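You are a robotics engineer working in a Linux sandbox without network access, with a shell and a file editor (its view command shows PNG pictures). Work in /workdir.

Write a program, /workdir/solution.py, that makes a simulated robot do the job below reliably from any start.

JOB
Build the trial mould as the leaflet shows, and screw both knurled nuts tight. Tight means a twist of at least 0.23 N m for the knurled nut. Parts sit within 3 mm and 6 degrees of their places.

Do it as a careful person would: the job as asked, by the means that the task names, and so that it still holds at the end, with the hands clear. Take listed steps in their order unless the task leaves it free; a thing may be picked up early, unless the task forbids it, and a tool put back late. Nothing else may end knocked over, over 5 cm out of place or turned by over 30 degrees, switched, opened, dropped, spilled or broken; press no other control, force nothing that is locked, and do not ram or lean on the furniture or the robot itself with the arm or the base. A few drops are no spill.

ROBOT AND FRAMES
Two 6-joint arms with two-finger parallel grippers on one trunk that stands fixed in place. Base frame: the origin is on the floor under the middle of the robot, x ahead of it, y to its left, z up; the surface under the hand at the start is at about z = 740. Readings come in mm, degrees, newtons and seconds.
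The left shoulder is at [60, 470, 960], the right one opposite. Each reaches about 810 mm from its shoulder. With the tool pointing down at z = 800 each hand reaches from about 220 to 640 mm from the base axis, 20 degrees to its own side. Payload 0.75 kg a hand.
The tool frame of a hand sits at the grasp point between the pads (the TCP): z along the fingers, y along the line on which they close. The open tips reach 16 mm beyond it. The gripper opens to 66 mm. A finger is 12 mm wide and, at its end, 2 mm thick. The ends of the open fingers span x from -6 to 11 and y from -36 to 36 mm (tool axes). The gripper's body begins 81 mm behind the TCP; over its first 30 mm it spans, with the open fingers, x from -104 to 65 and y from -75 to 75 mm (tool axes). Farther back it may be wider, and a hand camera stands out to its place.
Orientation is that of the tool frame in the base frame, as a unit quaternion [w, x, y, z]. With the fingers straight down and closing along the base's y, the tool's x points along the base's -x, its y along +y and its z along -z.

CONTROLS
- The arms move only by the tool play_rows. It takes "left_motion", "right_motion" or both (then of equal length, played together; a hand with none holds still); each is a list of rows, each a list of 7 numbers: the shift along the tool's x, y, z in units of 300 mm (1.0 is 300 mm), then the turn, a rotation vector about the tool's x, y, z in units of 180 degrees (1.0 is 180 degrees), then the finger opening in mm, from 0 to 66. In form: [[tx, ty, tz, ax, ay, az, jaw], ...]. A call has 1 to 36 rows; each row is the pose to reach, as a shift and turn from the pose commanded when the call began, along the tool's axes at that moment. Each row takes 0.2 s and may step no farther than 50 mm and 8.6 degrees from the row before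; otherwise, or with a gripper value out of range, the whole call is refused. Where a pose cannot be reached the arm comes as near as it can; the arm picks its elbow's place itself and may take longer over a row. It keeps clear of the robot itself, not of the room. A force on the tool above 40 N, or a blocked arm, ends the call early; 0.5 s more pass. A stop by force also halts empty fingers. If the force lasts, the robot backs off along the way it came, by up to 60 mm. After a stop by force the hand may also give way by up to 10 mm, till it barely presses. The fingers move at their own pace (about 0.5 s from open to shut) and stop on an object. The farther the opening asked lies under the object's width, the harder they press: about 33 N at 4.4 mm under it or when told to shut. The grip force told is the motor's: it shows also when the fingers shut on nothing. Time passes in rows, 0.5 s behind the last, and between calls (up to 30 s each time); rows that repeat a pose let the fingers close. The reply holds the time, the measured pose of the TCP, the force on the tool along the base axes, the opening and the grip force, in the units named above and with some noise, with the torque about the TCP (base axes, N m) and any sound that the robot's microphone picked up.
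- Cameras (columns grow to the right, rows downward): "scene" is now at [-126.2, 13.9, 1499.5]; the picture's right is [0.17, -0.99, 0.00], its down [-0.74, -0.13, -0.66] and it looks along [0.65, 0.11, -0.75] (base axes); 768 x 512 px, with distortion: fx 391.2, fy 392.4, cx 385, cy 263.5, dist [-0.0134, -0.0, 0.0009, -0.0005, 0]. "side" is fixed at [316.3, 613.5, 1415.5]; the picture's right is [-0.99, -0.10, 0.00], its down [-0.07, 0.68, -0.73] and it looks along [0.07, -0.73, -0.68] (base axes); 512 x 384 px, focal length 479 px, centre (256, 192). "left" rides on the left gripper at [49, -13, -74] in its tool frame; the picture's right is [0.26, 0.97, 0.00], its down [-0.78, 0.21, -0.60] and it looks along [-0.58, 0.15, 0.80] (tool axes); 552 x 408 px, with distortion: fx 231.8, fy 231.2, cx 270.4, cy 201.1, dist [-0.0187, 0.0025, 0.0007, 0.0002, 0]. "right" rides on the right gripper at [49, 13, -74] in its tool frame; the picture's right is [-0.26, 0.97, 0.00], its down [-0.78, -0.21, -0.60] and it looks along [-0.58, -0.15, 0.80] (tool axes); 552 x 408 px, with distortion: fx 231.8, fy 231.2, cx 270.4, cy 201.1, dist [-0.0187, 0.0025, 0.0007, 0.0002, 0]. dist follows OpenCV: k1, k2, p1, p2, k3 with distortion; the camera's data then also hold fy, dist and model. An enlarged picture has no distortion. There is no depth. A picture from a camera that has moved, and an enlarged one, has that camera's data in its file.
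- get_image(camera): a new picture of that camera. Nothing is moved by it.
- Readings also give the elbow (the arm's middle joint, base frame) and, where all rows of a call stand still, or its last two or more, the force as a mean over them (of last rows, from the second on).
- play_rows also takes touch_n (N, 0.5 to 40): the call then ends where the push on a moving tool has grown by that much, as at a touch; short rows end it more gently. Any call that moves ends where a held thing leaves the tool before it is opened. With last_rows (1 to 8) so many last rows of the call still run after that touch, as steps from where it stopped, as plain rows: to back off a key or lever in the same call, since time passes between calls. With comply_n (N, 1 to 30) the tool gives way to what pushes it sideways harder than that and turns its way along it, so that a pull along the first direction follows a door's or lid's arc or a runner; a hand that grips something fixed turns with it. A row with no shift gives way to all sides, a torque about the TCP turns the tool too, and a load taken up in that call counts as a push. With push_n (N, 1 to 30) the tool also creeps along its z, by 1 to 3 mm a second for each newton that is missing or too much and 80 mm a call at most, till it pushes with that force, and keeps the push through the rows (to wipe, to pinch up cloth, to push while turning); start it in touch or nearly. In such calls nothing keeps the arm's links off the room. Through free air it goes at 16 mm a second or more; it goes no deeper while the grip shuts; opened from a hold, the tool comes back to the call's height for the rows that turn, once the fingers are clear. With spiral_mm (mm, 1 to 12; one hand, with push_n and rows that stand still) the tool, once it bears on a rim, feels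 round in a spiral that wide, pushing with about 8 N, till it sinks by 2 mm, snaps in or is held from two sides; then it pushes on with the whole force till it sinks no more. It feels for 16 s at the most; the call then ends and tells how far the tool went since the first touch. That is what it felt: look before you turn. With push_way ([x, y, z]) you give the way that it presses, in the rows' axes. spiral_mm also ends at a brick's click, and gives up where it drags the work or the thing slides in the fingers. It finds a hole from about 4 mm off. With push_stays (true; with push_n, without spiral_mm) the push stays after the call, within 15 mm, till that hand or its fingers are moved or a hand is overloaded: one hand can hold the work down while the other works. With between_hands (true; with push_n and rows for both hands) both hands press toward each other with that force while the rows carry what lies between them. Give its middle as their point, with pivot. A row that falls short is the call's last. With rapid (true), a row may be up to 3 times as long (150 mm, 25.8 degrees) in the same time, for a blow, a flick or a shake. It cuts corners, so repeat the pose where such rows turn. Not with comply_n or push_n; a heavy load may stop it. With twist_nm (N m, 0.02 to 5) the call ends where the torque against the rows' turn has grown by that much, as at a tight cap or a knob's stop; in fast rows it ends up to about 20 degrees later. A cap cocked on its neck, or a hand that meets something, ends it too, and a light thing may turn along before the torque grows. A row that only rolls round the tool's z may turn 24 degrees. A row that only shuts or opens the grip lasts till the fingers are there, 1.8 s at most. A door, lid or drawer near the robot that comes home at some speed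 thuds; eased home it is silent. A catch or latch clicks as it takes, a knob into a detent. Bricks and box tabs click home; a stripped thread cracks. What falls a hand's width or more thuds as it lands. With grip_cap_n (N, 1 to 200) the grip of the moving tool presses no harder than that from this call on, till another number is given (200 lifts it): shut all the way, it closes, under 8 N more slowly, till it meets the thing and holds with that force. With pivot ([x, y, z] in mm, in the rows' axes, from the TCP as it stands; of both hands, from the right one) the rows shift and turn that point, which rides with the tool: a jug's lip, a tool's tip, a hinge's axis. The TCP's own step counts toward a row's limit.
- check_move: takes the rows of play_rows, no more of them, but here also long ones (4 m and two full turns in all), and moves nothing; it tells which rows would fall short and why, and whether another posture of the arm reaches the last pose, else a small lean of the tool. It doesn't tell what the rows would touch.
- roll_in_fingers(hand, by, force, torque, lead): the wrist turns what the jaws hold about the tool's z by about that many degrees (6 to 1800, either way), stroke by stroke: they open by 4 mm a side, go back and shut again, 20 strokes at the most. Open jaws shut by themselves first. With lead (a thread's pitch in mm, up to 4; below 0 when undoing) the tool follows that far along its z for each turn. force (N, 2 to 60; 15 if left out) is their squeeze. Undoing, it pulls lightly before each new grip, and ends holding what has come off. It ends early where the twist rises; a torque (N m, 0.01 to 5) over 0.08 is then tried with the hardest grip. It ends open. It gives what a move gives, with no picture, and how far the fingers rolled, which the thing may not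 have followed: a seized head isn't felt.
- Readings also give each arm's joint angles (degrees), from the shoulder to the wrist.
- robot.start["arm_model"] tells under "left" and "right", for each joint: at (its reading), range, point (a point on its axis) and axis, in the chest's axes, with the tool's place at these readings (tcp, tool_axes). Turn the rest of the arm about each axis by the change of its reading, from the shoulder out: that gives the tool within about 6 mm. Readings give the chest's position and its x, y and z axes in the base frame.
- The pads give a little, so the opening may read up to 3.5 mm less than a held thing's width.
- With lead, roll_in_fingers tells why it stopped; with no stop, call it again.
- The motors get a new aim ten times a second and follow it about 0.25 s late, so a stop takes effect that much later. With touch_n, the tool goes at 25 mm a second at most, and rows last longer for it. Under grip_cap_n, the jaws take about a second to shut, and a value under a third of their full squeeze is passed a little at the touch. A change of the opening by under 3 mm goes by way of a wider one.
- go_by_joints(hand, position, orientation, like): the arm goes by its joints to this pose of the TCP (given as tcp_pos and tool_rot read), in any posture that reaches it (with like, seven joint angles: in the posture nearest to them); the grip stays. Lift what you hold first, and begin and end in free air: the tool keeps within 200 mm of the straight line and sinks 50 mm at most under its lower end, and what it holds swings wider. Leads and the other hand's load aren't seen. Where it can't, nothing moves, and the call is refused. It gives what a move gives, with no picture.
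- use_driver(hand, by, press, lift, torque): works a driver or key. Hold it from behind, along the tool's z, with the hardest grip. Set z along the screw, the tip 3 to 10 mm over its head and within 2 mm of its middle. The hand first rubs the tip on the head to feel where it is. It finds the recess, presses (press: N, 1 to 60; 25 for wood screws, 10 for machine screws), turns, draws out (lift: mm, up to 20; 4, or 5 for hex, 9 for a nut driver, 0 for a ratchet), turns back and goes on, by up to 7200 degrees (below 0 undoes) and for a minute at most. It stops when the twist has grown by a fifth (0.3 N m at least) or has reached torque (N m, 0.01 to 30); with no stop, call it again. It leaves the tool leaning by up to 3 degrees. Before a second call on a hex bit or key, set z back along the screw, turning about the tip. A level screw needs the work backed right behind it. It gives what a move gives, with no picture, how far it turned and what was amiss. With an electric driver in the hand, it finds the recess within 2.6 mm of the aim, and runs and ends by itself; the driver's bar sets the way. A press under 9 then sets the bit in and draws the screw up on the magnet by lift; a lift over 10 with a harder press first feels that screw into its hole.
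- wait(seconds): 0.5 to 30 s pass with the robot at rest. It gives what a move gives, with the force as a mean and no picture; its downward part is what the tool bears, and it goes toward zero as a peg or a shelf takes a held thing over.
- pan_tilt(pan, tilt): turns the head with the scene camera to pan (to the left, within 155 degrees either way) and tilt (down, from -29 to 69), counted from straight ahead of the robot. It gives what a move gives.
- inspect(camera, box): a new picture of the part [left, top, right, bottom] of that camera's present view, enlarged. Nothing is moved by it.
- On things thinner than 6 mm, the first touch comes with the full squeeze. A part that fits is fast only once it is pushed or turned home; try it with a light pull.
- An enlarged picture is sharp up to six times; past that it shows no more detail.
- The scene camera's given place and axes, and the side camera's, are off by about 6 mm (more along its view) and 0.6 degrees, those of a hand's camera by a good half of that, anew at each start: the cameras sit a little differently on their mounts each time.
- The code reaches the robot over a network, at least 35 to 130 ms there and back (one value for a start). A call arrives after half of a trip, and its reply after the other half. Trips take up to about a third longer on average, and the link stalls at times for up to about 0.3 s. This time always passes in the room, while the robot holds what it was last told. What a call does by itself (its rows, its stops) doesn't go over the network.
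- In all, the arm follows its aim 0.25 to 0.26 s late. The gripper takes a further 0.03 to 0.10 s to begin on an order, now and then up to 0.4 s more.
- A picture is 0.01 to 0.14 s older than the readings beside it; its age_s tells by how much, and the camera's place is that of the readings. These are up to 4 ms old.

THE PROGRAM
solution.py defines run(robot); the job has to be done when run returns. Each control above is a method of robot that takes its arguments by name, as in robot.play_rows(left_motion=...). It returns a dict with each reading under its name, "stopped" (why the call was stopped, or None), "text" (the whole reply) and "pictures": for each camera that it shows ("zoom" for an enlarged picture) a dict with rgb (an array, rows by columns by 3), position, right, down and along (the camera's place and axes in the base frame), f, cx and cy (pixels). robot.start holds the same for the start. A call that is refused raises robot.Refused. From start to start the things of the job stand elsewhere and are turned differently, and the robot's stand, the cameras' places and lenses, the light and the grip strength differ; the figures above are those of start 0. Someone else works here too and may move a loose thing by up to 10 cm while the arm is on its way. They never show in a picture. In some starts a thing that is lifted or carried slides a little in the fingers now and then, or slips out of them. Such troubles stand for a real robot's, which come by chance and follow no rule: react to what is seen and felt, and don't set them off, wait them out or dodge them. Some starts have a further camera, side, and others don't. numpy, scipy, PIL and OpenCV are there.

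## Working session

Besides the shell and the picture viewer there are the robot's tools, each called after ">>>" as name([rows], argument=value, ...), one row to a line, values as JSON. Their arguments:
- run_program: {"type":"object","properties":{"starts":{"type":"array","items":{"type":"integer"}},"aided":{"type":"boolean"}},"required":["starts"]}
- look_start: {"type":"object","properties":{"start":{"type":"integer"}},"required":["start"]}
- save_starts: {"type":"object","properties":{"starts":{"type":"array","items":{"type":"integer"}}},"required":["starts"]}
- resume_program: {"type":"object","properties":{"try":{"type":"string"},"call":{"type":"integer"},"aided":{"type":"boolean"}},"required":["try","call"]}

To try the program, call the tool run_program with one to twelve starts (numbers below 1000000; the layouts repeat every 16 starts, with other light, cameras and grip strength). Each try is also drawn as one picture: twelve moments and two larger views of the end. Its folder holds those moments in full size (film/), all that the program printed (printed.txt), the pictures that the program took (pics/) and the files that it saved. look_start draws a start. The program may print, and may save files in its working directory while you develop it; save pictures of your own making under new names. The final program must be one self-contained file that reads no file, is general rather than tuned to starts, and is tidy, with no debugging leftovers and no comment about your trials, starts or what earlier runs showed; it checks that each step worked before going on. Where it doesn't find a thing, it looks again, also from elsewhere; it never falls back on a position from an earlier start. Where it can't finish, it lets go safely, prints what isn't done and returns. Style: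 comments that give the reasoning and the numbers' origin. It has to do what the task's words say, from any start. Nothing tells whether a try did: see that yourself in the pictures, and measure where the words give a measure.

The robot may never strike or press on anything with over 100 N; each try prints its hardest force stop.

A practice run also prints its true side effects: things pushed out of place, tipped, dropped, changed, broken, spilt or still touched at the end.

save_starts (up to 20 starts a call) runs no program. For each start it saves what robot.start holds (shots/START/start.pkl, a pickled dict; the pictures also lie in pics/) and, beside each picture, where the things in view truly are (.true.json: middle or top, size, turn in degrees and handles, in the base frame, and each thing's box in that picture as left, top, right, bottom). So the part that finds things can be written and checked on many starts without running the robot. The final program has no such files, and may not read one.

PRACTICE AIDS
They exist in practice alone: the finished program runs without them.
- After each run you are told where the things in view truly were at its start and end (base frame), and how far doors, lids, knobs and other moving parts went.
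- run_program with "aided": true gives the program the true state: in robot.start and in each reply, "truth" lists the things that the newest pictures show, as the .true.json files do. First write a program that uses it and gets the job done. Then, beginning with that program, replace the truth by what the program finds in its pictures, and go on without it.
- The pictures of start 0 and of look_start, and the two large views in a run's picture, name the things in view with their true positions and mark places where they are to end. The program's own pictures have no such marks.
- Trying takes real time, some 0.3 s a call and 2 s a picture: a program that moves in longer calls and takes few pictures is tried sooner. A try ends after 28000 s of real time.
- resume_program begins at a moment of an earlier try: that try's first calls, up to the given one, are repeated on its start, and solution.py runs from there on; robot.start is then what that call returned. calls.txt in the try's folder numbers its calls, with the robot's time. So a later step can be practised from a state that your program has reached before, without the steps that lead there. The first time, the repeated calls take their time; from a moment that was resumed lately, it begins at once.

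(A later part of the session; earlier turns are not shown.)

```bash
cd /workdir; cat src/00_head.py src/25_parts.py src/20_shape.py
```

```text
"""Builds the trial mould of the leaflet and screws its two nuts tight.

The head's camera finds the parts by colour and outline. The fits have about half
a millimetre of play, while the soft arms are truly some millimetres and degrees
from where they are read; so before every grip and every fit the hand's own camera
matches the parts' shapes to its picture, and the move is made from what it saw.
Whenever a step isn't seen or felt to have worked, the bench is surveyed anew and
the job goes on from what is there.

Lengths are in mm, and poses are 4 x 4 matrices in the robot's base frame.
"""

import collections
import functools
import itertools

import cv2
import numpy as np
from scipy.linalg import block_diag
from scipy.spatial import ConvexHull
from scipy.spatial.transform import Rotation


# --------------------------------------------------------------------------
# The parts. Sizes in mm, measured in enlarged pictures; each shape's origin is
# the middle of its underside.
# --------------------------------------------------------------------------

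TABLE = 740.0
BOTH = (1, -1)
PILLAR = 50.0               # the pillars stand this far from the middle, along x
PILLARS = [(s * PILLAR, 0, 0) for s in BOTH]
GUIDE_PIN = 16.0            # the springs' pins, along y
EJECTOR_PIN = 21.0          # the ejector's pins and the inserts' pockets, along x


def slab(length, width, height):
    return box(-length / 2, length / 2, -width / 2, width / 2, 0, height)


SHAPES = {
    "base": Shape(
        [slab(176, 84, 15)],
        [(s * PILLAR, 0, [(4.9, 16), (4.9, 94), (4, 94), (4, 109.7), (3.4, 110.8)]) for s in BOTH]
        + [(0, s * GUIDE_PIN, [(3.7, 16), (3.7, 43.6), (3, 44.4)]) for s in BOTH]
        + [(s * PILLAR, -s * 19, [(2.2, 16), (2.2, 22)]) for s in BOTH]),
    "ejector": Shape(
        [slab(70, 50, 11.7)],
        [(s * EJECTOR_PIN, 0, [(2.4, 11.7), (2.4, 58.5), (1.6, 59.5)]) for s in BOTH],
        [(0, s * GUIDE_PIN, 4.6, 11.7) for s in BOTH]),
    "spring": Shape([], [(0, 0, [(7.1, 0.5), (7.1, 18.6)])], [(0, 0, 5.1, 18.6)]),
    "riser": Shape([slab(26, 56, 32)], [],
                   [(0, y, r, z) for y, r in ((-19, 3.6), (0, 5.5), (19, 3.6)) for z in (0, 32)]),
    "core": Shape(
        [slab(128, 56, 18)], [], [(s * PILLAR, 0, 5.3, 18) for s in BOTH],
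        [rectangle(-13.3, 13.3, -15.3, 15.3, 18) + (s * EJECTOR_PIN, 0, 0) for s in BOTH]),
    "insert": Shape([slab(26, 30, 19.5)], [], [(0, 0, 3.7, 0), (0, 0, 3.7, 17)],
                    [rectangle(-11, 11, -12.6, 12.6, 19.5)], sunk=2.5),
    "cavity": Shape([slab(128, 56, 20)], [],
                    [(s * PILLAR, 0, 8.2, 20) for s in BOTH] + [(0, 0, 5.2, 20)]),
    "bush": Shape([], [(0, 0, [(7.9, 0.6), (7.9, 15.8), (11.9, 15.8), (11.9, 25.7)])],
                  [(0, 0, 5.3, 0.6), (0, 0, 5.3, 26)]),
    "sprue": Shape([], [(0, 0, [(4.9, 0.6), (4.9, 15.5), (11.8, 15.5), (11.8, 29), (11, 29.7)])],
                   [(0, 0, 7, 29.7)]),
    "ring": Shape([], [(0, 0, [(24.9, 0), (24.9, 10.4)])], [(0, 0, 12.7, 10.4)]),
    "nut": Shape([], [(0, 0, [(8.2, 0), (8.2, 7), (13.9, 7), (13.9, 16.6)])],
                 [(0, 0, 4, 0), (0, 0, 4, 16.6)]),
    "block": Shape([slab(40, 40, 19)], [], [(0, 0, 5.5, 19)]),
}
TALLEST = 60.0              # of the loose parts
PILLAR_TOP = 111.0
TIGHT, JUST_TIGHT = 0.34, 0.26      # N m: half more than the 0.23 asked, and 0.03 more
WEIGHTS = collections.defaultdict(lambda: 0.3, ejector=1.0, riser=3.0, core=3.3, cavity=3.3)
FINISHED = Shape([slab(176, 84, 16), slab(128, 56, 97), slab(128, 28, 113)])

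# How a part that has slipped may come to rest, besides upright: turned about its
# x (0) or y (1) axis by so many degrees. The odd angles are for a part that lies
# on both its rims.
FALLS = collections.defaultdict(list, {
    "spring": [(1, 90)],
    "riser": [(0, 90), (1, 90)],
    "insert": [(0, 90), (1, 90), (1, 180)],
    "bush": [(1, 76), (1, 90), (1, 180)],
    "sprue": [(1, 66), (1, 90), (1, 180)],
    "nut": [(1, 51), (1, 90), (1, 180)],
})


def resting(shape, R):
    """The pose of a shape in the attitude R on level ground, its middle over the origin."""
    return frame(R, np.r_[-(R @ shape.middle)[:2], -(shape.corners @ R[2]).min()])


def rests_of(kind):
    return [np.eye(4)] + [resting(SHAPES[kind], turn(*fall)) for fall in FALLS[kind]]


# The leaflet's steps. A part's seat is given on the part that locates it; entry
# is the height over the seat at which it first meets pins or the rim of a hole.
Step = collections.namedtuple("Step", "kind on seat entry")
STEPS = (
    [Step("ejector", "base", (0, 0, 16), 28.5)]
    + [Step("spring", "base", (0, s * GUIDE_PIN, 28), 16.5) for s in BOTH]
    + [Step("riser", "base", (s * PILLAR, 0, 16), 95) for s in BOTH]
    + [Step("core", "base", (0, 0, 48), 63)]
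    + [Step("insert", "core", (s * EJECTOR_PIN, 0, 8), 19.5) for s in BOTH]
    + [Step("cavity", "base", (0, 0, 66), 45)]
    + [Step("bush", "base", (s * PILLAR, 0, 70), 41) for s in BOTH]
    + [Step("sprue", "cavity", (0, 0, 4.5), 15.5)]
    + [Step("ring", "sprue", (0, 0, 15.5), 14.5)]
    + [Step("nut", "base", (s * PILLAR, 0, 96), 15) for s in BOTH])

# Colours as logarithms of their ratio to the table's, which takes out light and
# colour cast: brightness, red over green, green over blue; then their spreads.
STEEL = np.array([[-0.1, -0.02, -0.05], [0.4, 0.035, 0.03]])
BLACK = np.array([[-1.0, -0.04, -0.09], [0.5, 0.08, 0.1]])
RED = np.array([[-0.8, 1.0, 0.08], [0.6, 0.35, 0.18]])
BLUE = np.array([[-0.75, -0.3, -0.55], [0.6, 0.2, 0.27]])
BRASS = np.array([[-0.45, 0.17, 0.56], [0.7, 0.07, 0.25]])
COPPER = np.array([[-0.5, 0.46, 0.42], [0.7, 0.14, 0.2]])
TAN = np.array([[-0.25, 0.24, 0.36], [0.6, 0.08, 0.14]])

# For each kind: its name, how many there are, its colour, and the turn after
# which it looks the same again (0 for round things).
Kind = collections.namedtuple("Kind", "name count colour period")
KINDS = {
    "cavity": Kind("cavity plate", 1, BRASS, 180),
    "core": Kind("core plate", 1, STEEL, 180),
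    "base": Kind("base plate", 1, STEEL, 180),
    "ejector": Kind("ejector plate", 1, RED, 180),
    "riser": Kind("riser block", 2, BLACK, 180),
    "ring": Kind("locating ring", 1, BLACK, 0),
    "block": Kind("wooden block", 1, TAN, 90),
    "insert": Kind("copper insert", 2, COPPER, 180),
    "nut": Kind("knurled nut", 2, BLACK, 0),
    "bush": Kind("guide bush", 2, BRASS, 0),
    "spring": Kind("return spring", 2, BLUE, 0),
    "sprue": Kind("sprue bush", 1, STEEL, 0),
}


# --------------------------------------------------------------------------
# Shapes: solids that hide things, and the edges that a camera sees of them
# --------------------------------------------------------------------------

def rectangle(x0, x1, y0, y1, z):
    return np.array([(x0, y0, z), (x1, y0, z), (x1, y1, z), (x0, y1, z)], float)


def box(x0, x1, y0, y1, z0, z1):
    return np.vstack([rectangle(x0, x1, y0, y1, z0), rectangle(x0, x1, y0, y1, z1)])


def circle(x, y, r, z, n):
    a = np.arange(n) * 2 * np.pi / n
    return np.c_[x + r * np.cos(a), y + r * np.sin(a), np.full(n, z)]


class Shape:
    """Blocks (two rectangles, joined) and turned pieces (x, y, [(r, z), ...]
    from the bottom up), with further edges: circles (x, y, r, z) and
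    rectangles. The top sunk mm of a block hide nothing.
    """

    SPACING = 0.5                       # mm between the samples of an edge

    def __init__(self, blocks=(), turned=(), circles=(), rectangles=(), sunk=0.0):
        lines, circles, cylinders = [], list(circles), []
        self.barrels, self.planes, self.solids = [], [], list(blocks)
        for corners in [b[i:i + 4] for b in blocks for i in (0, 4)] + list(rectangles):
            lines += zip(corners, np.roll(corners, 1, 0))
        for corners in blocks:
            lines += zip(corners[:4], corners[4:])
            lowered = corners - np.repeat([[0, 0, 0], [0, 0, sunk]], 4, 0)
            self.planes.append(np.unique(ConvexHull(lowered).equations.round(6), axis=0))
        for x, y, profile in turned:
            circles += [(x, y, r, z) for r, z in profile]
            for (r0, z0), (r1, z1) in zip(profile, profile[1:]):
                if z1 > z0:
                    cylinders.append((x, y, min(r0, r1), z0, z1))
                    self.solids.append(np.vstack([circle(x, y, r0, z0, 16),
                                                  circle(x, y, r1, z1, 16)]))
                if r0 == r1:
                    self.barrels.append((x, y, r0, z0, z1))
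        edges = [self._line(*ends) for ends in lines] + [self._circle(*c) for c in circles]
        self.cylinders = np.array(cylinders, float).reshape(-1, 5)
        self.points = np.vstack([p for p, _ in edges])
        self.tangents = np.vstack([t for _, t in edges])
        self.corners = np.vstack(self.solids)
        self.low, self.high = self.corners.min(0), self.corners.max(0)
        self.middle = (self.low + self.high) / 2
        self.radius = norm(self.corners - self.middle).max()

    def _line(self, a, b):
        a, b = np.array(a, float), np.array(b, float)
        n = max(2, int(norm(b - a) / self.SPACING))
        s = (np.arange(n) + 0.5) / n
        return a + s[:, None] * (b - a), np.tile(unit(b - a), (n, 1))

    def _circle(self, x, y, r, z):
        points = circle(x, y, r, z, max(24, int(2 * np.pi * r / self.SPACING)))
        return points, np.cross([0, 0, 1], points - (x, y, z)) / r

    def edges(self, eye):
        """Edge samples and their tangents, with the cylinders' outlines as
        they are seen from eye."""
        edges = [(self.points, self.tangents)]
        for x, y, r, z0, z1 in self.barrels:
            d = np.hypot(eye[0] - x, eye[1] - y)
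            if d > 1.05 * r:
                towards = np.arctan2(eye[1] - y, eye[0] - x)
                for a in towards + np.array([1, -1]) * np.arccos(r / d):
                    p = (x + r * np.cos(a), y + r * np.sin(a))
                    edges.append(self._line(p + (z0,), p + (z1,)))
        return np.vstack([p for p, _ in edges]), np.vstack([t for _, t in edges])

    def hides(self, P, eye, grow):
        """Which of the points P lie behind a solid grown by so many mm."""
        D = eye - P
        D = np.where(np.abs(D) < 1e-9, 1e-9, D)
        hidden = np.zeros(len(P), bool)
        for planes in self.planes:
            rate = D @ planes[:, :3].T + 1e-9
            cross = (grow - planes[:, 3] - P @ planes[:, :3].T) / rate
            hidden |= np.where(rate < 0, cross, 0).max(1) < np.where(rate > 0, cross, 1).min(1)
        for x, y, r, z0, z1 in self.cylinders:
            Q = P[:, :2] - (x, y)
            dd = (D[:, :2] ** 2).sum(1)
            mid = -(Q * D[:, :2]).sum(1) / dd
            half = mid ** 2 - ((Q ** 2).sum(1) - (r + grow) ** 2) / dd
            half = np.sqrt(np.maximum(half, 0))
            a, b = (z0 - grow - P[:, 2]) / D[:, 2], (z1 + grow - P[:, 2]) / D[:, 2]
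            enter = np.maximum(mid - half, np.minimum(a, b))
            leave = np.minimum(mid + half, np.maximum(a, b))
            hidden |= np.maximum(enter, 0) < np.minimum(leave, 1)
        return hidden
```

```bash
cd /workdir; cat src/30_view.py src/35_find.py src/10_geom.py
```

```text
# --------------------------------------------------------------------------
# Pictures, and fitting shapes to their edges
# --------------------------------------------------------------------------

PIXEL_MIDDLE = 0.5          # the cameras count from a pixel's corner, OpenCV from its middle


class Body:
    """A shape at a pose. It hides what lies within margin mm behind it; just
    under zero lets a solid's own front edges, and those it touches, show."""

    def __init__(self, shape, pose, margin=-0.25):
        self.shape, self.pose, self.margin = shape, pose, margin

    @property
    def place(self):
        return self.pose[:3, 3]

    @property
    def middle(self):
        return apply(self.pose, self.shape.middle)


def told_pose(picture):
    """The camera's pose as the robot reports it (rounded, so made square)."""
    u, _, vt = np.linalg.svd(np.c_[picture["right"], picture["down"], picture["along"]])
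    return frame(u @ vt, picture["position"])


class Lens:
    """A camera's pose and its mapping of points to pixels."""

    def __init__(self, picture, pose):
        self.pose = pose
        self.f = np.array([picture["f"], picture.get("fy", picture["f"])], float)
        self.centre = np.array([picture["cx"], picture["cy"]], float) - PIXEL_MIDDLE
        self.dist = np.array(picture.get("dist", np.zeros(5)), float)
        self.size = np.array(picture["rgb"].shape[1::-1])

    @property
    def eye(self):
        return self.pose[:3, 3]

    def project(self, X):
        C = (np.asarray(X, float) - self.eye) @ self.pose[:3, :3]
        z = np.maximum(C[..., 2], 1e-3)
        # Far outside the picture the lens polynomial would fold back into it.
        x, y = np.clip(C[..., 0] / z, -2.5, 2.5), np.clip(C[..., 1] / z, -2.5, 2.5)
        k1, k2, p1, p2, k3 = self.dist
        r2 = x * x + y * y
        k = 1 + r2 * (k1 + r2 * (k2 + r2 * k3))
        xy = np.stack([x * k + 2 * p1 * x * y + p2 * (r2 + 2 * x * x),
                       y * k + p1 * (r2 + 2 * y * y) + 2 * p2 * x * y], -1)
        return xy * self.f + self.centre

    def inside(self, uv, border=2):
        return ((uv >= border) & (uv <= self.size - 1 - border)).all(-1)

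    def scale(self, X):
        """Pixels per mm at the points X."""
        return self.f[0] / np.maximum((X - self.eye) @ self.pose[:3, 2], 1.0)


class View(Lens):
    """A picture with its camera."""

    WAYS = 8                # directions of edges that are told apart
    FAINT = 2.0             # grey levels per pixel that count as half an edge

    def __init__(self, picture, pose):
        super().__init__(picture, pose)
        self.rgb = picture["rgb"]
        self.smooth = cv2.GaussianBlur(self.rgb.astype(np.float32), (0, 0), 0.8)
        self._maps = {}

    def colours(self, uv):
        uv = np.asarray(uv, np.float32)
        flat = uv.reshape(-1, 2)
        # remap takes no more than 32767 rows or columns.
        rows = np.resize(flat, (len(flat) // 1000 + 1, 1000, 2))
        got = cv2.remap(self.smooth, rows, None, cv2.INTER_LINEAR,
                        borderMode=cv2.BORDER_REPLICATE)
        return got.reshape(-1, 3)[:len(flat)].reshape(uv.shape[:-1] + (3,))

    def edge_maps(self, slack):
        """For each direction, how surely an edge runs within slack pixels."""
        if slack not in self._maps:
            if slack == 0:
                gx = cv2.Sobel(self.smooth, cv2.CV_32F, 1, 0) / 8
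                gy = cv2.Sobel(self.smooth, cv2.CV_32F, 0, 1) / 8
                xx, xy, yy = (gx * gx).mean(2), (gx * gy).mean(2), (gy * gy).mean(2)
                across = [np.sqrt(np.maximum(
                    xx * np.cos(a) ** 2 + xy * np.sin(2 * a) + yy * np.sin(a) ** 2, 0))
                    for a in np.arange(self.WAYS, dtype=np.float32) * np.pi / self.WAYS]
                maps = [np.maximum(across[i] - 1.5 * across[i - self.WAYS // 2], 0) ** 2
                        for i in range(self.WAYS)]
                maps = [m / (m + self.FAINT ** 2) for m in maps]
            else:
                disc = cv2.getStructuringElement(cv2.MORPH_ELLIPSE, (2 * slack + 1,) * 2)
                maps = [cv2.GaussianBlur(cv2.dilate(m, disc), (0, 0), 0.6 * slack)
                        for m in self.edge_maps(0)]
            self._maps[slack] = np.array(maps)
        return self._maps[slack]

    def edge_score(self, uv, normals, slack):
        """How surely there are edges at uv that run across these normals."""
        way = np.rint(np.arctan2(normals[..., 1], normals[..., 0])
                      * self.WAYS / np.pi).astype(int) % self.WAYS
        at = np.clip(np.rint(uv).astype(int), 0, self.size - 1)
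        return self.edge_maps(slack)[way, at[..., 1], at[..., 0]]

    def edges_near(self, uv, normals, reach):
        """Offsets along the normals, and strengths from 0 to 1, of the four
        clearest edges within reach pixels of each point."""
        steps = np.arange(-reach - 2, reach + 2.5, 1.0)
        along = np.c_[-normals[:, 1], normals[:, 0]]
        line = uv[:, None] + steps[:, None] * normals[:, None]
        profile = sum(self.colours(line + s * along[:, None]) for s in (-1.2, 0, 1.2)) / 3
        slope = np.sqrt(((profile[:, 2:] - profile[:, :-2]) ** 2).mean(2)) / 2
        a, b, c = slope[:, :-2], slope[:, 1:-1], slope[:, 2:]
        peak = np.where((b >= a) & (b > c), b, 0)
        where = steps[2:-2] + np.clip((c - a) / (2 * (2 * b - a - c) + 1e-6), -0.5, 0.5)
        best = np.argsort(-peak, 1)[:, :4]
        peak = np.take_along_axis(peak, best, 1)
        # Sharpening leaves faint echoes beside a strong edge.
        sure = peak ** 2 / (peak ** 2 + self.FAINT ** 2 + (0.25 * peak[:, :1]) ** 2)
        return np.take_along_axis(where, best, 1), sure


def hidden_by(bodies, X, eye):
    """Which of the points X are hidden from eye by any of the bodies."""
    hidden = np.zeros(len(X), bool)
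    if len(X):
        rays, lengths = unit(X - eye), norm(X - eye)
        for body in bodies:
            to = body.middle - eye
            ahead = np.clip(rays @ to, 0, lengths)
            near = norm(to - ahead[:, None] * rays) < body.shape.radius + body.margin + 1
            near &= ~hidden
            if near.any():
                back = inv(body.pose)
                hidden[near] = body.shape.hides(apply(back, X[near]), apply(back, eye),
                                                body.margin)
    return hidden


class Trace:
    """The edges of a body that a view should show, about 3 pixels apart."""

    def __init__(self, view, body, others):
        self.view, self.body = view, body
        P, T = body.shape.edges(apply(inv(body.pose), view.eye))
        X = apply(body.pose, P)
        uv = view.project(X)
        length = norm(view.project(apply(body.pose, P + Shape.SPACING * T)) - uv)
        length = np.minimum(length, 3.0) * view.inside(uv, 4)
        keep = np.diff(np.floor(np.cumsum(length) / 3.0), prepend=0) > 0
        solid = Body(body.shape, body.pose)
        keep[keep] = ~hidden_by([solid] + [b for b in others if b is not body],
                                X[keep], view.eye)
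        self.P, self.T = P[keep], T[keep]

    def __len__(self):
        return len(self.P)

    def pixels(self):
        """The samples' places in space and in the picture, and their normals."""
        X = apply(self.body.pose, self.P)
        uv = self.view.project(X)
        t = unit(self.view.project(apply(self.body.pose, self.P + 0.1 * self.T)) - uv)
        return X, uv, np.c_[t[:, 1], -t[:, 0]]

    def motion(self, about):
        """Pixels moved per mm and per radian of the body's motion: N x 2 x 6."""
        X, uv, _ = self.pixels()
        J = np.stack([(self.view.project(X + 0.05 * e) - uv) / 0.05 for e in np.eye(3)], -1)
        return np.concatenate([J, np.cross((X - about)[:, None], J)], -1)

    def agreement(self):
        """For each sample, how surely the picture has an edge there."""
        if not len(self):
            return np.zeros(0)
        X, uv, normals = self.pixels()
        # A pixel's blur, and 0.3 mm for the chamfers that the shapes leave out.
        slack = np.hypot(0.9, 0.3 * self.view.scale(X))[:, None]
        where, sure = self.view.edges_near(uv, normals, int(2 * slack.max()) + 1)
        return (sure * np.exp(-0.5 * (where / slack) ** 4)).max(1)


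def agreement(views, bodies, others):
    """The share of the bodies' edges that the views show, and their number."""
    found = np.concatenate([[]] + [Trace(v, b, others).agreement()
                                   for v in views for b in bodies])
    return (found.mean() if len(found) else 0.0), len(found)


class Free:
    """Bodies and views that a fit may move as one. spread is how far off they
    may be: three shifts (mm) and three turns (degrees) about a point, along
    the given axes; or a covariance of these, in mm and radians."""

    def __init__(self, members, about, spread, axes=np.eye(3)):
        self.members, self.about = members, np.array(about, float)
        if np.ndim(spread) == 2:
            self.basis = np.linalg.cholesky(spread)
        else:
            self.basis = np.kron(np.eye(2), axes) * np.r_[spread[:3], np.radians(spread[3:])]
        self.moved = np.zeros(6)        # in units of the spread

    def sign(self, trace):
        return (any(m is trace.body for m in self.members)
                - any(m is trace.view for m in self.members))

    def move(self, by):
        self.moved += by
        step = self.basis @ by
        for member in self.members:
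            member.pose = nudged(member.pose, step, self.about)
        self.about = self.about + step[:3]


def coarse_fit(traces, free, slack, tries=3000):
    """Moves free to where most edges agree, out of many poses drawn from
    within twice its spread; slack is the finest step, in pixels."""
    traces = [t for t in traces if len(t)]
    stride = max(1, sum(map(len, traces)) // 400)
    parts = []
    for t in traces:
        _, uv, normals = t.pixels()
        J = free.sign(t) * t.motion(free.about) @ free.basis
        parts.append((t.view, uv[::stride], normals[::stride], J[::stride]))
    if not parts:
        return
    travel = np.sqrt(np.mean(np.concatenate([J for *_, J in parts]) ** 2, (0, 1)) * 2).max()
    random = np.random.default_rng(0)
    best, width = np.zeros((1, 6)), 2.0
    # Each round keeps the best few, and looks closer around them.
    while True:
        loose = max(slack, min(int(width * travel / 8), 8))
        poses = best[np.arange(tries) % len(best)] + random.uniform(-width, width, (tries, 6))
        poses[:len(best)] = best
        score = sum(view.edge_score(uv + np.einsum("nik,tk->tni", J, poses), normals,
                                    loose).sum(1) for view, uv, normals, J in parts)
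        score = score / sum(len(uv) for _, uv, *_ in parts) - 0.002 * (poses ** 2).sum(1)
        best = poses[np.argsort(-score)[:12]]
        if width * travel < 3 * slack:
            break
        width /= 2.5
    free.move(best[0])


def fine_fit(pairs, frees, others, slack=1.5):
    """Least squares on the edges of the (view, body) pairs, which lie within
    about slack mm of their places. Returns the spread that is left, as a
    covariance in units of the frees' own."""
    unknowns = 6 * len(frees)
    weight = np.eye(unknowns)
    for mm in (slack, slack / 2, slack / 4, 0.2):
        traces = [t for t in (Trace(v, b, others) for v, b in pairs) if len(t)]
        if not traces:
            break
        rows, wheres, sures, widths, noises = [], [], [], [], []
        for t in traces:
            X, uv, normals = t.pixels()
            scale = t.view.scale(X)
            width = np.hypot(0.7, mm * scale)
            where, sure = t.view.edges_near(uv, normals, int(2.5 * np.median(width)) + 2)
            J = np.zeros((len(t), unknowns))
            for i, free in enumerate(frees):
                if free.sign(t):
                    J[:, 6 * i:6 * i + 6] = free.sign(t) * np.einsum(
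                        "ni,nik->nk", normals, t.motion(free.about)) @ free.basis
            rows.append(J), wheres.append(where), sures.append(sure), widths.append(width)
            # Neighbouring samples err alike, so each counts as a coarse one.
            noises.append(np.hypot(1.0, 0.4 * scale))
        J, where, sure = np.vstack(rows), np.vstack(wheres), np.vstack(sures)
        width, noise = np.concatenate(widths)[:, None], np.concatenate(noises)
        moved = np.concatenate([f.moved for f in frees])
        step = np.zeros(unknowns)
        for _ in range(8):
            # Each edge found pulls by its chance of being the true one.
            chance = sure * np.exp(-0.5 * ((where - (J @ step)[:, None]) / width) ** 2)
            total = chance.sum(1) + 1e-9
            aim = (chance * where).sum(1) / total
            w = total / (total + 0.3) / noise ** 2
            weight = (J.T * w) @ J + np.eye(unknowns)
            step = np.linalg.solve(weight, (J.T * w) @ aim - moved)
        for i, free in enumerate(frees):
            free.move(step[6 * i:6 * i + 6])
    return np.linalg.inv(weight)


# --------------------------------------------------------------------------
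# Finding the parts in the head's picture of the bench
# --------------------------------------------------------------------------

ASKEW = 0.85                # free to turn every way, a shape fits anything that much too well


class Part(Body):
    """A thing on the bench. doubt is how far off its place may be (mm)."""

    def __init__(self, kind, pose):
        super().__init__(SHAPES[kind], pose)
        self.kind, self.name = kind, KINDS[kind].name
        self.doubt = 1.0
        self.set_aside = 0      # how often it has been in another part's way
        self.strayed = False    # found anew, so perhaps not the way up it seems to be
        self.askew = False      # it leans or lies on another thing

    @property
    def fallen(self):
        return lean_of(self.pose) > 30

    @property
    def top(self):
        return apply(self.pose, self.shape.corners)[:, 2].max()

    @property
    def on_table(self):
        return not self.askew and apply(self.pose, self.shape.corners)[:, 2].min() < TABLE + 5

    def distance(self, points):
        """From the nearest of these points to the box or can that it fits in."""
        Q = np.abs(apply(inv(self.pose), points) - self.shape.middle)
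        half = self.shape.high - self.shape.middle
        if KINDS[self.kind].period == 0:
            Q, half = np.c_[norm(Q[:, :2]), Q[:, 2]], half[1:]
        return norm(np.maximum(Q - half, 0)).min(initial=np.inf)

    def sliding(self, doubt=None):
        """Its freedom to slide on something level or, if askew, to move every way."""
        mm = self.doubt if doubt is None else doubt
        degrees = np.degrees(mm / self.shape.radius)
        if self.askew:
            return Free([self], self.middle, np.repeat([mm, degrees], 3))
        is_round = KINDS[self.kind].period == 0 and lean_of(self.pose) % 180 < 1
        return Free([self], self.middle, np.array([mm, mm, 0, 0, 0, 0 if is_round else degrees]))


def joined(left, right):
    """One picture from two overlapping enlargements of a camera's view."""
    k = left["f"] / right["f"]
    dx, dy = left["cx"] - k * right["cx"], left["cy"] - k * right["cy"]
    rows, columns = left["rgb"].shape[:2]
    shift = np.array([[k, 0, dx], [0, k, dy]]) + [0, 0, (k - 1) * PIXEL_MIDDLE]
    rgb = cv2.warpAffine(right["rgb"], shift, (int(dx + k * columns), rows),
                         flags=cv2.INTER_CUBIC, borderMode=cv2.BORDER_REPLICATE)
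    # Blended, so that the seam makes no edge.
    share = np.clip((columns - 2 - np.arange(columns)) / (columns - dx - 4), 0, 1)[:, None]
    rgb[:, :columns] = share * left["rgb"] + (1 - share) * rgb[:, :columns]
    return dict(left, rgb=rgb)


def disc(radius):
    return cv2.getStructuringElement(cv2.MORPH_ELLIPSE, (2 * int(radius) + 1,) * 2)


def silhouette(view, bodies, grow=0):
    mask = np.zeros(view.size[::-1], np.uint8)
    for body in bodies:
        for corners in body.shape.solids:
            uv = np.rint(view.project(apply(body.pose, corners))).astype(np.int32)
            cv2.fillConvexPoly(mask, cv2.convexHull(uv), 1)
    return (cv2.dilate(mask, disc(grow)) if grow else mask) > 0


def ranked(view, parts, reach, slack):
    """Shifts each of these parts, by up to reach mm, to where most of its edges
    fit within slack pixels, and returns them with the best first."""
    steps = np.arange(-reach, reach, max(1.5, reach / 20))
    shifts, found = np.array(list(itertools.product(steps, steps, [0]))), []
    for part in parts:
        trace = Trace(view, part, [])
        if len(trace) > 10:
            _, uv, normals = (a[::len(trace) // 120 + 1] for a in trace.pixels())
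            moved = view.project(part.middle + shifts) - view.project(part.middle)
            score = view.edge_score(uv + moved[:, None], normals, slack).mean(1)
            part.pose = shifted(part.pose, shifts[score.argmax()])
            found.append((score.max(), part))
    return [part for _, part in sorted(found, key=lambda f: -f[0])]


def best_near(view, kind, spot, rest, known):
    """Parts at rest on the table near a spot, shifted and turned to where their edges fit."""
    radius, lying = SHAPES[kind].radius, lean_of(rest) % 180 > 1
    yaws = np.arange(0, 360 if lying else max(KINDS[kind].period, 1),
                     min(15, np.degrees(5 / radius)))
    parts = [Part(kind, upright(spot[0], spot[1], TABLE, yaw) @ rest) for yaw in yaws]
    slack = 1 + int(radius > 30 or view.scale(spot) > 1.5)
    best = ranked(view, parts, 6 + 0.6 * radius, slack)[:4 if lying else 2]
    for part in best:
        # A long part's long edges fit wherever it is along them.
        if radius > 30:
            coarse_fit([Trace(view, part, [])], part.sliding(0.1 * radius), 1, 1500)
        fine_fit([(view, part)], [part.sliding(3)], known, 2.0)
    return best


def best_askew(view, kind, spot, known, relief):
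    """The like for parts that lean or lie on other things. Attitudes are tried some
    10 degrees apart; one picture tells little of a depth, so the relief gives that."""
    shape, best = SHAPES[kind], []
    ways = list(Rotation.random(1500 if KINDS[kind].period else 300, random_state=0).as_matrix())
    ways += [turn(2, yaw) @ rest[:3, :3] for rest in rests_of(kind) for yaw in range(0, 360, 15)]
    if plate := shape.radius > 60:
        # Its length asks for finer steps, but it can't lean far.
        ways = [turn(2, yaw) @ turn(axis, lean) for yaw in range(0, 180, 5)
                for axis in (0, 1) for lean in (-30, -10, 10, 30)]
    parts = [Part(kind, frame(R, spot - R @ shape.middle)) for R in ways
             if R[2, 2] > -0.1 or (1, 180) in FALLS[kind]]
    for part in ranked(view, parts, 4 + 0.4 * shape.radius, 2)[:10 if plate else 30]:
        part.askew = True
        if plate:
            coarse_fit([Trace(view, part, [])], part.sliding(6), 1)
        for mm in (2.5, 1.2):
            part.pose = shifted(part.pose, relief.landing(
                apply(part.pose, shape.points[::6]), part.middle - view.eye))
            fine_fit([(view, part)], [part.sliding(mm)], known, mm)
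        # A plate may hide what it leans on.
        if relief.props(apply(part.pose, shape.points[::6])) or plate and lean_of(part.pose) > 5:
            best.append(part)
    return best


class Overview(View):
    """Much of the bench, about a pixel to the millimetre; a hand's fingers may
    be in front of it."""

    def __init__(self, picture, pose, fingers=()):
        super().__init__(picture, pose)
        self.fingers, self._likeness = list(fingers), {}
        # A hand's camera sees less of the table, so it has to make do with any of it.
        near, wide = (320, 400) if fingers else (370, 200)
        middle = np.array([(x, y, TABLE) for x in range(near, 600, 4)
                           for y in range(-wide, wide, 4)])
        middle = self.project(middle[~hidden_by(fingers, middle, self.eye)])
        u, v = np.rint(middle[self.inside(middle)]).astype(int).T
        # The table's colour is the commonest one there; the median, taken anew
        # over the nearer half of the samples, closes in on it.
        logs = np.log(self.smooth + 3)
        r, g, b = logs.transpose(2, 0, 1)
        tint = np.dstack([logs.mean(2), r - g, g - b])
        table = np.median(tint[v, u], 0)
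        for _ in range(3):
            off = norm((tint[v, u] - table) * [0.1, 1, 1])
            table = np.median(tint[v, u][off <= np.median(off)], 0)
        self.tint = tint - table
        # Bare table has that tint, shadows included, and no edge runs across it.
        soft = cv2.GaussianBlur(self.tint, (0, 0), 1.2)
        slope = np.hypot(*np.gradient(self.tint[..., 0]))
        even = ((norm(soft[..., 1:]) < 0.03) & (np.abs(soft[..., 0] + 0.15) < 0.4)
                & (slope < 0.035)).astype(np.uint8)
        _, labels = cv2.connectedComponents(cv2.erode(even, disc(1)), connectivity=4)
        counts = np.bincount(labels[v, u], minlength=labels.max() + 1)
        bare = (counts > 0.1 * counts[1:].max())[labels] & (labels > 0)
        self.bare = cv2.dilate(bare.astype(np.uint8), disc(3)) > 0
        self.plain = cv2.dilate(even, disc(2)) > 0
        self.bench = np.zeros_like(even)
        cv2.fillConvexPoly(self.bench, cv2.convexHull(cv2.findNonZero(bare.astype(np.uint8))), 1)

    def on_level(self, uv, z):
        ray = self.pose[:3, :3] @ np.r_[(uv - self.centre) / self.f, 1]
        return self.eye + ray * (z - self.eye[2]) / ray[2]

    def likeness(self, kind):
        if kind not in self._likeness:
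            mean, spread = KINDS[kind].colour.astype(np.float32)
            self._likeness[kind] = np.exp(-0.5 * (((self.tint - mean) / spread) ** 4).sum(2))
        return self._likeness[kind]

    def alike(self, kind, known):
        """Where known things of this kind's colour show. The higher hide the lower."""
        mask, (mean, spread) = np.zeros(self.size[::-1], bool), KINDS[kind].colour
        for part in sorted(known, key=lambda part: part.place[2]):
            same = (np.abs(KINDS[part.kind].colour[0] - mean) < 1.2 * spread).all()
            mask[silhouette(self, [part], 3 * same)] = same
        return mask | silhouette(self, self.fingers, 3)

    def spots(self, kind, known, taken):
        """Pixels of this kind's colour, outside the mask taken, that have bare
        table or known things around them; the best first."""
        size = SHAPES[kind].high - SHAPES[kind].low
        new, width = self.likeness(kind) * ~taken * self.bench, size[:2].min()
        score = (cv2.GaussianBlur(new, (0, 0), 0.3 * width)
                 - cv2.blur(new, (int(3 * size[:2].max()),) * 2))
        around = np.float32(self.plain | silhouette(self, known, 3))
        score *= np.clip(cv2.blur(around, (int(size[0] + 50),) * 2) / 0.55, 0, 1) ** 2
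        for _ in range(30):
            _, best, _, uv = cv2.minMaxLoc(score)
            if best > 0.08:
                yield np.array(uv)
            cv2.circle(score, uv, int(0.35 * size[:2].sum()), 0, -1)

    def table_spots(self, kind, known):
        height = min(SHAPES[kind].high[2] - SHAPES[kind].low[2], 20)
        return [self.on_level(uv, TABLE + height / 2)
                for uv in self.spots(kind, known, silhouette(self, known, 3))]

    def merit(self, part, known, taken):
        """From 0 to 1: edges where they should be, its colour inside them, and
        table or other parts around them."""
        edges, _ = agreement([self], [part], known)
        inside, likeness = silhouette(self, [part]), self.likeness(part.kind)
        band = silhouette(self, [part], 12) & ~silhouette(self, [part], 5)
        own = inside & ~taken
        shown = self.inside(self.project(apply(part.pose, part.shape.corners)))
        if own.sum() < 0.4 * inside.sum() + 1 or shown.mean() < 0.8:
            return 0.0
        colour = min(1, likeness[own].mean() / 0.5)
        apart = 1 - likeness[band & ~taken].sum() / band.sum()
        around = (self.plain | silhouette(self, known, 4))[band].mean()
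        return edges * colour * apart * min(1, around / 0.6)

    def find(self, kind, known, rests, vacant):
        """The best part of this kind that isn't known yet, and its merit. It is
        looked for in these attitudes, where the function vacant allows."""
        known, best = known + self.fingers, (0.0, None)
        taken = silhouette(self, known, 4)
        for spot in [spot for spot in self.table_spots(kind, known) if vacant(kind, spot)][:8]:
            for rest in rests:
                for part in best_near(self, kind, spot, rest, known):
                    # In doubt, it is taken to be upright.
                    merit = self.merit(part, known, taken) * (0.9 if part.fallen else 1)
                    best = max(best, (merit, part), key=lambda b: b[0])
            if best[0] > 0.62:
                break
        return best

    def find_askew(self, kind, known, relief, vacant):
        """The like for a part that leans or lies on other things."""
        taken, known, best = self.alike(kind, known), known + self.fingers, (0.0, None)
        spots = [self.on_level(uv, TABLE + PILLAR_TOP) for uv in self.spots(kind, known, taken)]
        spots = [spot + relief.landing(spot[None] - (0, 0, 10), spot - self.eye) for spot in spots]
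        for spot in [spot for spot in spots if vacant(kind, spot)][:4]:
            for part in best_askew(self, kind, spot, known, relief):
                merit = self.merit(part, known, taken) * ASKEW * (0.95 if part.fallen else 1)
                best = max(best, (merit, part), key=lambda b: b[0])
            if best[0] > 0.55:
                break
        return best


# --------------------------------------------------------------------------
# Frames
# --------------------------------------------------------------------------

def rot(vec):
    """Rotation matrix of a rotation vector (radians)."""
    return cv2.Rodrigues(np.asarray(vec, float).reshape(3))[0]


def rotvec(R):
    return Rotation.from_matrix(R).as_rotvec()


def turn(axis, degrees):
    """Rotation about the x (0), y (1) or z (2) axis."""
    return rot(np.eye(3)[axis] * np.radians(degrees))


def frame(R=None, p=(0, 0, 0)):
    T = np.eye(4)
    if R is not None:
        T[:3, :3] = R
    T[:3, 3] = p
    return T


def upright(x, y, z, yaw=0.0):
    return frame(turn(2, yaw), (x, y, z))


def inv(T):
    return frame(T[:3, :3].T, -T[:3, :3].T @ T[:3, 3])


def apply(T, P):
    return np.asarray(P, float) @ T[:3, :3].T + T[:3, 3]


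def shifted(T, d):
    return frame(T[:3, :3], T[:3, 3] + d)


def raised(T, mm):
    return shifted(T, (0, 0, mm))


def nudged(T, step, about):
    """T after a small shift step[:3] and a turn step[3:] about a point."""
    R = rot(step[3:])
    return frame(R @ T[:3, :3], R @ (T[:3, 3] - about) + about + step[:3])


def gap(A, B):
    """The shift (mm) and turn (radians) that lead from pose A to pose B."""
    return np.r_[B[:3, 3] - A[:3, 3], rotvec(B[:3, :3] @ A[:3, :3].T)]


def yaw_of(T):
    return np.degrees(np.arctan2(T[1, 0], T[0, 0]))


def lean_of(T):
    return np.degrees(np.arccos(np.clip(T[2, 2], -1, 1)))


def wrap(angle, period=360.0):
    return (angle + period / 2) % period - period / 2


def unit(v):
    v = np.asarray(v, float)
    return v / (np.linalg.norm(v, axis=-1, keepdims=True) + 1e-12)


def norm(v):
    return np.linalg.norm(v, axis=-1)
```

```bash
cd /workdir; cat dev/mk.py dev/tail.py dev/ed.py dev/clean.py dev/common.py dev/st.py; ls dev; ls runs | tail -20
```

```text
# mk.py [run state]  -> builds solution.py with instrumentation, optionally resuming from a saved state
import sys,glob,base64,ast
s=''.join(open(f).read() for f in sorted(glob.glob('/workdir/src/*.py')))+'\n\n'+open('/workdir/dev/tail.py').read()
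if len(sys.argv)>2:
    n=int(sys.argv[2]); s+='\nSTATE=%r; OFFSET=%d\n'%(base64.b64encode(open('/workdir/runs/%s/s%04d.z'%(sys.argv[1],n),'rb').read()),n)
ast.parse(s); open('/workdir/solution.py','w').write(s)
# ---- development instrumentation (not part of the final program)
import pickle, time, traceback, sys
np.set_printoptions(precision=1, suppress=True, linewidth=220)
D6 = np.array([1, 1, 1, 57.3, 57.3, 57.3])
LOGF = open('log.txt', 'w'); REC = []; COUNT = collections.Counter()
def log(*a):
    _print('%4d' % (len(REC) + OFFSET), *a, file=LOGF, flush=True)
def _draw(view, bodies, others, k=2):
    im = (255 * (view.rgb[:, :, ::-1] / 255.) ** 0.8).astype(np.uint8)
    im = cv2.resize(im, None, fx=k, fy=k, interpolation=cv2.INTER_CUBIC)
    for b in bodies:
        t = Trace(view, b, others)
        if len(t):
            for (u, v), s in zip((t.pixels()[1] + 0.5) * k - 0.5, t.agreement()):
                cv2.circle(im, (int(round(u)), int(round(v))), 1 if k > 1 else 0, (0, 255, 0) if s > 0.5 else (255, 0, 255), -1)
    return im
class Spy:
    def __init__(self, robot):
        self.robot, self.start, self.Refused = robot, robot.start, robot.Refused
    def __getattr__(self, name):
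        def call(**k):
            try:
                r = getattr(self.robot, name)(**k)
            except self.Refused as e:
                log('REFUSED', name, e); REC.append((name, k, str(e))); raise
            REC.append((name, k, r)); COUNT[name] += 1
            if name == 'roll_in_fingers' or r.get('stopped') or 'sound' in r['text'].lower():
                log(name, {a: b for a, b in k.items() if 'motion' not in a}, 'STOP', r.get('stopped'), '|', ' / '.join(l for l in r['text'].split('\n') if not l.startswith(('left_', 'right_', 'chest', 'head', 'time')))[:500])
            return r
        return call
def wrapm(cls, name):
    def deco(f):
        old = getattr(cls, name)
        setattr(cls, name, lambda self, *a, **k: f(old, self, *a, **k))
    return deco
@wrapm(Eyes, 'look')
def _(old, self, arm, *a, **k):
    before = arm.tool; grip = arm.grip if arm.held else None; t0 = time.process_time()
    shown = old(self, arm, *a, **k)
    log('  look', arm.hand[0], 'innov', gap(before, arm.tool) * D6, 'grip', gap(grip, arm.grip) * D6 if arm.held else '',
        'held %.2f/%d' % agreement([arm.view], [arm.held], arm.in_view) if arm.held else '', ' '.join('%s%d/%d' % (p.kind[:2].upper() if p in self.bench.mould else p.kind[:2], 100 * s[0], s[1]) for p, s in shown.items()))
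    cv2.imwrite('v%04d.jpg' % (len(REC) + OFFSET), _draw(arm.view, [b for b in arm.in_view if isinstance(b, Part)], arm.in_view))
    return shown
@wrapm(Arm, 'follow')
def _(old, self, path, *a, **k):
    sag = self.sag.copy()
    try:
        return old(self, path, *a, **k)
    finally:
        with np.printoptions(precision=2):
            log('    follow', self.hand[0], len(path), 'to', self.read[:3, 3].round(), 'miss', (gap(forward(self.shoulder, path[-1]), self.read) * D6).round(1), 'sag', sag, 'F', np.array(self.reply[self.hand + '_ft_force']), 'w', self.width)
@wrapm(Arm, 'stir')
def _(old, self, r, d):
    b = self.read; old(self, r, d); log('  STIR', r, 'at %.1f' % ((self.calibration.true(b) @ self.grip)[2, 3] - TABLE), 'moved', gap(b, self.read) * D6)
@wrapm(Arm, 'peck')
def _(old, self, T, *a):
    old(self, T, *a); log('  PECK off', (gap(T, self.tool) * D6))
@wrapm(Hands, 'sink')
def _(old, self, arm, home, short):
    a = (gap(home, arm.tool @ arm.grip) * D6)[:3]
    old(self, arm, home, short); log('  sunk', arm.held.kind, 'from', a, 'short %.1f' % short, (gap(home, arm.tool @ arm.grip) * D6))
@wrapm(Eyes, 'height_on_pins')
def _(old, self, *a):
    share, part = old(self, *a); log('  on pins %.0f' % share, part and gap(self.bench.seat(self.bench.step), part.pose) * D6); return share, part
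@wrapm(Overview, 'find')
def _(old, self, kind, *a, **k):
    m, p = old(self, kind, *a, **k)
    if len(REC) + OFFSET > 8 or m < 0.45: log('  find', kind, '%.2f' % m, p and p.place, p and round(lean_of(p.pose)))
    return m, p
@wrapm(Overview, 'find_askew')
def _(old, self, kind, *a, **k):
    m, p = old(self, kind, *a, **k); log('  find askew', kind, '%.2f' % m, p and p.middle, p and round(lean_of(p.pose))); return m, p
@wrapm(Job, 'survey')
def _(old, self):
    _save(self, 's%04d.z' % (len(REC) + OFFSET)); log('SURVEY', self.bench.lacking); before = list(self.bench.parts); old(self)
    truth = [t for n, k, r in REC[-8:] if isinstance(r, dict) for t in r.get('truth', [])]
    def near(p):
        t = min((t for t in truth[::-1] if t['name'] == p.name), key=lambda t: norm(p.middle - t['centre']), default=None)
        return '%s lean %d/%s off %.0f' % (p.kind, lean_of(p.pose), t and t.get('tilt'), norm(p.middle - t['centre']) if t else -1)
    log('  surveyed', self.bench.lacking, [near(p) for p in self.bench.parts if p not in before])
_print = print
def print(*a):
    log('PRINT', *a); _print(*[str(x)[:110] for x in a])
@wrapm(Arm, 'set_jaw')
def _(old, self, w, **k):
    b = self.read; old(self, w, **k); log('    jaw', w, '->', self.width, self.reply[self.hand + '_gripper_force'], 'moved', gap(b, self.read) * D6)
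for _n in ('pick', 'carry', 'tow', 'fit'):
    @wrapm(Hands, _n)
    def _(old, self, *a, _n=_n, **k):
        log(_n.upper(), *[x.kind if isinstance(x, (Part, Step)) else x.hand if isinstance(x, Arm) else
                          'tilt %d at %s' % (round(180 - lean_of(x.tool)), x.tool[:3, 3]) if isinstance(x, Hold) else
                          'to %s lean %d>%d' % (x.pose[:2, 3], lean_of(a[0].pose), lean_of(x.pose)) if isinstance(x, Shift) else '%d steps to %s %d' % (len(x.poses), x.poses[-1][:2, 3], yaw_of(x.poses[-1])) if isinstance(x, Tow) else x for x in a])
        return old(self, *a, **k)
@wrapm(Hands, 'tighten')
def _(old, self, arm, idle):
    n = len(REC); r = old(self, arm, idle)
    log('  TIGHTEN', '%.2f' % r, 'idle %.2f' % idle, 'roll %.0f' % arm.q[5], ' '.join('%d' % (-100 * arm.read[:3, 2] @ x[2][arm.hand + '_wrist_torque']) for x in REC[n:])); return r
@wrapm(Eyes, 'lies_otherwise')
def _(old, self, part, *a):
    b = lean_of(part.pose); r = old(self, part, *a); log('  attitude', part.kind, r, '%d>%d' % (b, lean_of(part.pose))); return r
import io, base64, zlib
def _save(job, f):
    names = {id(v): k for k, v in globals().items() if isinstance(v, (type, Shape)) and getattr(v, '__module__', '') == Job.__module__}
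    names.update({id(v): 'SHAPES["%s"]' % k for k, v in SHAPES.items()})
    class P(pickle.Pickler):
        def persistent_id(self, o):
            return 'SPY[0]' if isinstance(o, Spy) else 'None' if isinstance(o, (View, Trace)) or isinstance(o, dict) and 'rgb' in o else names.get(id(o))
    b = io.BytesIO(); P(b).dump(job); open(f, 'wb').write(zlib.compress(b.getvalue(), 1))
def _load(data):
    class U(pickle.Unpickler):
        def persistent_load(self, k): return eval(k)
    return U(io.BytesIO(zlib.decompress(data))).load()
SPY = [None]; STATE = None; OFFSET = 0
@wrapm(Job, 'advance')
def _(old, self):
    if len(self.bench.mould) > STOP_AT: raise KeyError('stop')
    _save(self, 's%04d.z' % (len(REC) + OFFSET)); return old(self)
EXP = None; STOP_AT = 99
_run = run
def run(robot):
    SPY[0] = Spy(robot)
    try:
        if STATE:
            job = _load(base64.b64decode(STATE)); job.begun = True; job.bench.__dict__.setdefault('stuck', []); job.bench.__dict__.setdefault('failed', []); job.bench.__dict__.setdefault('decoys', {k: [] for k in KINDS}); job.bench.foreign[:105] = 130; [(p.__dict__.setdefault('strayed', False), p.__dict__.setdefault('askew', False), p.__dict__.setdefault('set_aside', 0)) for p in job.bench.parts]; [a.take(a.reply) for a in job.arms]; any(a.held for a in job.arms) and job.survey(); job.build(); job.finish()
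        elif EXP:
            EXP(Job(SPY[0]))
        else:
            _run(SPY[0])
    except Exception:
        log('CRASH', ' < '.join('%s:%d' % (f.name, f.lineno) for f in traceback.extract_tb(sys.exc_info()[2])[::-1] if f.name not in ('_', '<lambda>')), repr(sys.exc_info()[1])); print(repr(sys.exc_info()[1])[:200])
    print(sum(COUNT.values()), 'calls', COUNT['get_image'] + COUNT['inspect'], 'pics cpu %.0f' % time.process_time())
    pickle.dump((robot.start, REC, STATE, OFFSET), open('rec.pkl', 'wb'))
def sub(f,a,b):
    s=open(f).read(); assert s.count(a)==1,(f,a,s.count(a)); open(f,'w').write(s.replace(a,b))
def between(f,a,b,new):
    s=open(f).read(); i=s.index(a); j=s.index(b,i) if b else len(s); open(f,'w').write(s[:i]+new+s[j:])
PA,F,G,A,B,P,Y,H,J,T=['/workdir/'+x for x in 'src/25_parts.py src/35_find.py src/42_hand.py src/50_arm.py src/55_bench.py src/60_plan.py src/65_eyes.py src/70_hands.py src/80_job.py dev/tail.py'.split()]
# clean.py: rebuilds the chart of a run from its pictures
import sys; sys.path.insert(0,'/workdir/dev')
from common import *
g=use(globals())
class FA(Arm):
    def __init__(s,side): s.shoulder=np.array([60,470.*side,960]); s.hand='LR'[side<0]; s.side=side
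class FR:
    def __init__(s,run): s.d='/workdir/runs/%s/pics/'%run; s.q=[]
    def pan_tilt(s,**k): pass
    def get_image(s,camera):
        p=load_pic(sorted(glob.glob(s.d+'*_scene.png'))[1]); return {'pictures':{camera:p}}
    def inspect(s,**k): return {'pictures':{'zoom':load_pic(s.d+'%03d_zoom.png'%s.q.pop(0))}}
def job(run):
    J=Job.__new__(Job); J.robot=FR(run); J.bench=Bench(); J.arms=[FA(1),FA(-1)]; J.mirages=[]; J.begun=False
    z=[int(os.path.basename(f)[:3]) for f in sorted(glob.glob(J.robot.d+'*_zoom.png'))]
    J.robot.q=z[:2]; v=J.first_overview(); J.bench.chart(v); J.begun=True; J.zooms=z; J.view=v
    return J
def show(b,keep=None):
    H=b.relief().grown[0]; im=np.full(H.shape+(3,),255,np.uint8); im[b.free]=(200,255,200)
    if keep is not None: im[keep]=(255,220,170)
    im[H>0]=np.c_[H[H>0],np.full((H>0).sum(),60),255-H[H>0]]
    for s in(1,-1): cv2.circle(im,(700+s*470,-40),545,(150,150,150),2)
    return im[::-1,::-1][100:720,220:1250].copy()
import sys, os, json, glob, pickle, time
import numpy as np, cv2
np.set_printoptions(precision=2,suppress=True,linewidth=200)
sys.path.insert(0,'/workdir/dev')
from mont import mont
def load_src(upto='99'):
    g={}
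    for f in sorted(glob.glob('/workdir/src/*.py')):
        if os.path.basename(f)[:2]<=upto: exec(compile(open(f).read(),f,'exec'),g)
    return g
def load_pic(path):
    d=json.load(open(path[:-4]+'.json'))
    d={k:(np.array(v) if isinstance(v,list) else v) for k,v in d.items()}
    d['rgb']=cv2.imread(path)[:,:,::-1].copy(); return d
KIND={'mould base plate':'base','ejector plate':'ejector','core plate':'core','cavity plate':'cavity','riser block':'riser','return spring':'spring','copper insert':'insert','guide bush':'bush','sprue bush':'sprue','locating ring':'ring','knurled nut':'nut'}
D6=np.array([1,1,1,57.2958,57.2958,57.2958])
def use(ns,upto='99'):
    g=load_src(upto); ns.update({k:v for k,v in g.items() if k[:2]!='__'}); return g
# load a saved state and the pictures of a run, offline
import sys; sys.path.insert(0,'/workdir/dev')
from common import *
import io, zlib
g=use(globals())
def state(run,n):
    class U(pickle.Unpickler):
        def persistent_load(self,k): return None if k=='SPY[0]' else eval(k,g)
        def find_class(self,m,name): return g[name] if name in g and isinstance(g[name],type) else super().find_class(m,name)
    job=U(io.BytesIO(zlib.decompress(open('/workdir/runs/%s/s%04d.z'%(run,n),'rb').read()))).load()
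    job.bench.__dict__.setdefault('failed',[])
    return job
def rec(run): return pickle.load(open('/workdir/runs/%s/rec.pkl'%run,'rb'))
def head_view(job,REC,n):
    i=next(i for i in range(n,len(REC)) if REC[i][0]=='inspect')
    return Overview(joined(REC[i][2]['pictures']['zoom'],REC[i+1][2]['pictures']['zoom']),job.head.pose)
def hand_view(job,REC,i):
    name,k,r=REC[i]; arm=[a for a in job.arms if a.hand==k['camera']][0]
    arm.take(next(x[2] for x in REC[i::-1] if x[0] in('play_rows','go_by_joints')))
    class R:
        def get_image(self,camera): return r
    job.robot=R(); job.look(arm)
    return Overview(arm.picture,arm.view.pose,gripper(arm.tool,66)[:2])
build.py
cand1.py
clean.py
common.py
dims.py
draw.py
ed.py
exp_base.py
exp_drop.py
fingers.py
jb.py
layouts.py
lg.sh
lint.py
mk.py
mont.py
nuts.py
old_joints.py
plot.py
replay.py
rp_exp.py
sheet.py
slips.py
st.py
stats.py
t1.py
t_askew.py
t_cal.py
t_fall.py
t_find.py
t_gp.py
t_map.py
t_mc.py
t_plan.py
t_seat.py
t_shape.py
tail.py
tr.py
truth.py
x_drop.py
x_stress.py
x_stress2.py
xd.sh
044_start125
044_start126
044_start127
044_start128
044_start129
044_start130
045_start126
046_start123
047_start131
047_start132
047_start133
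047_start134
047_start135
047_start136
048_start200
048_start201
048_start202
048_start203
048_start204
048_start205
```

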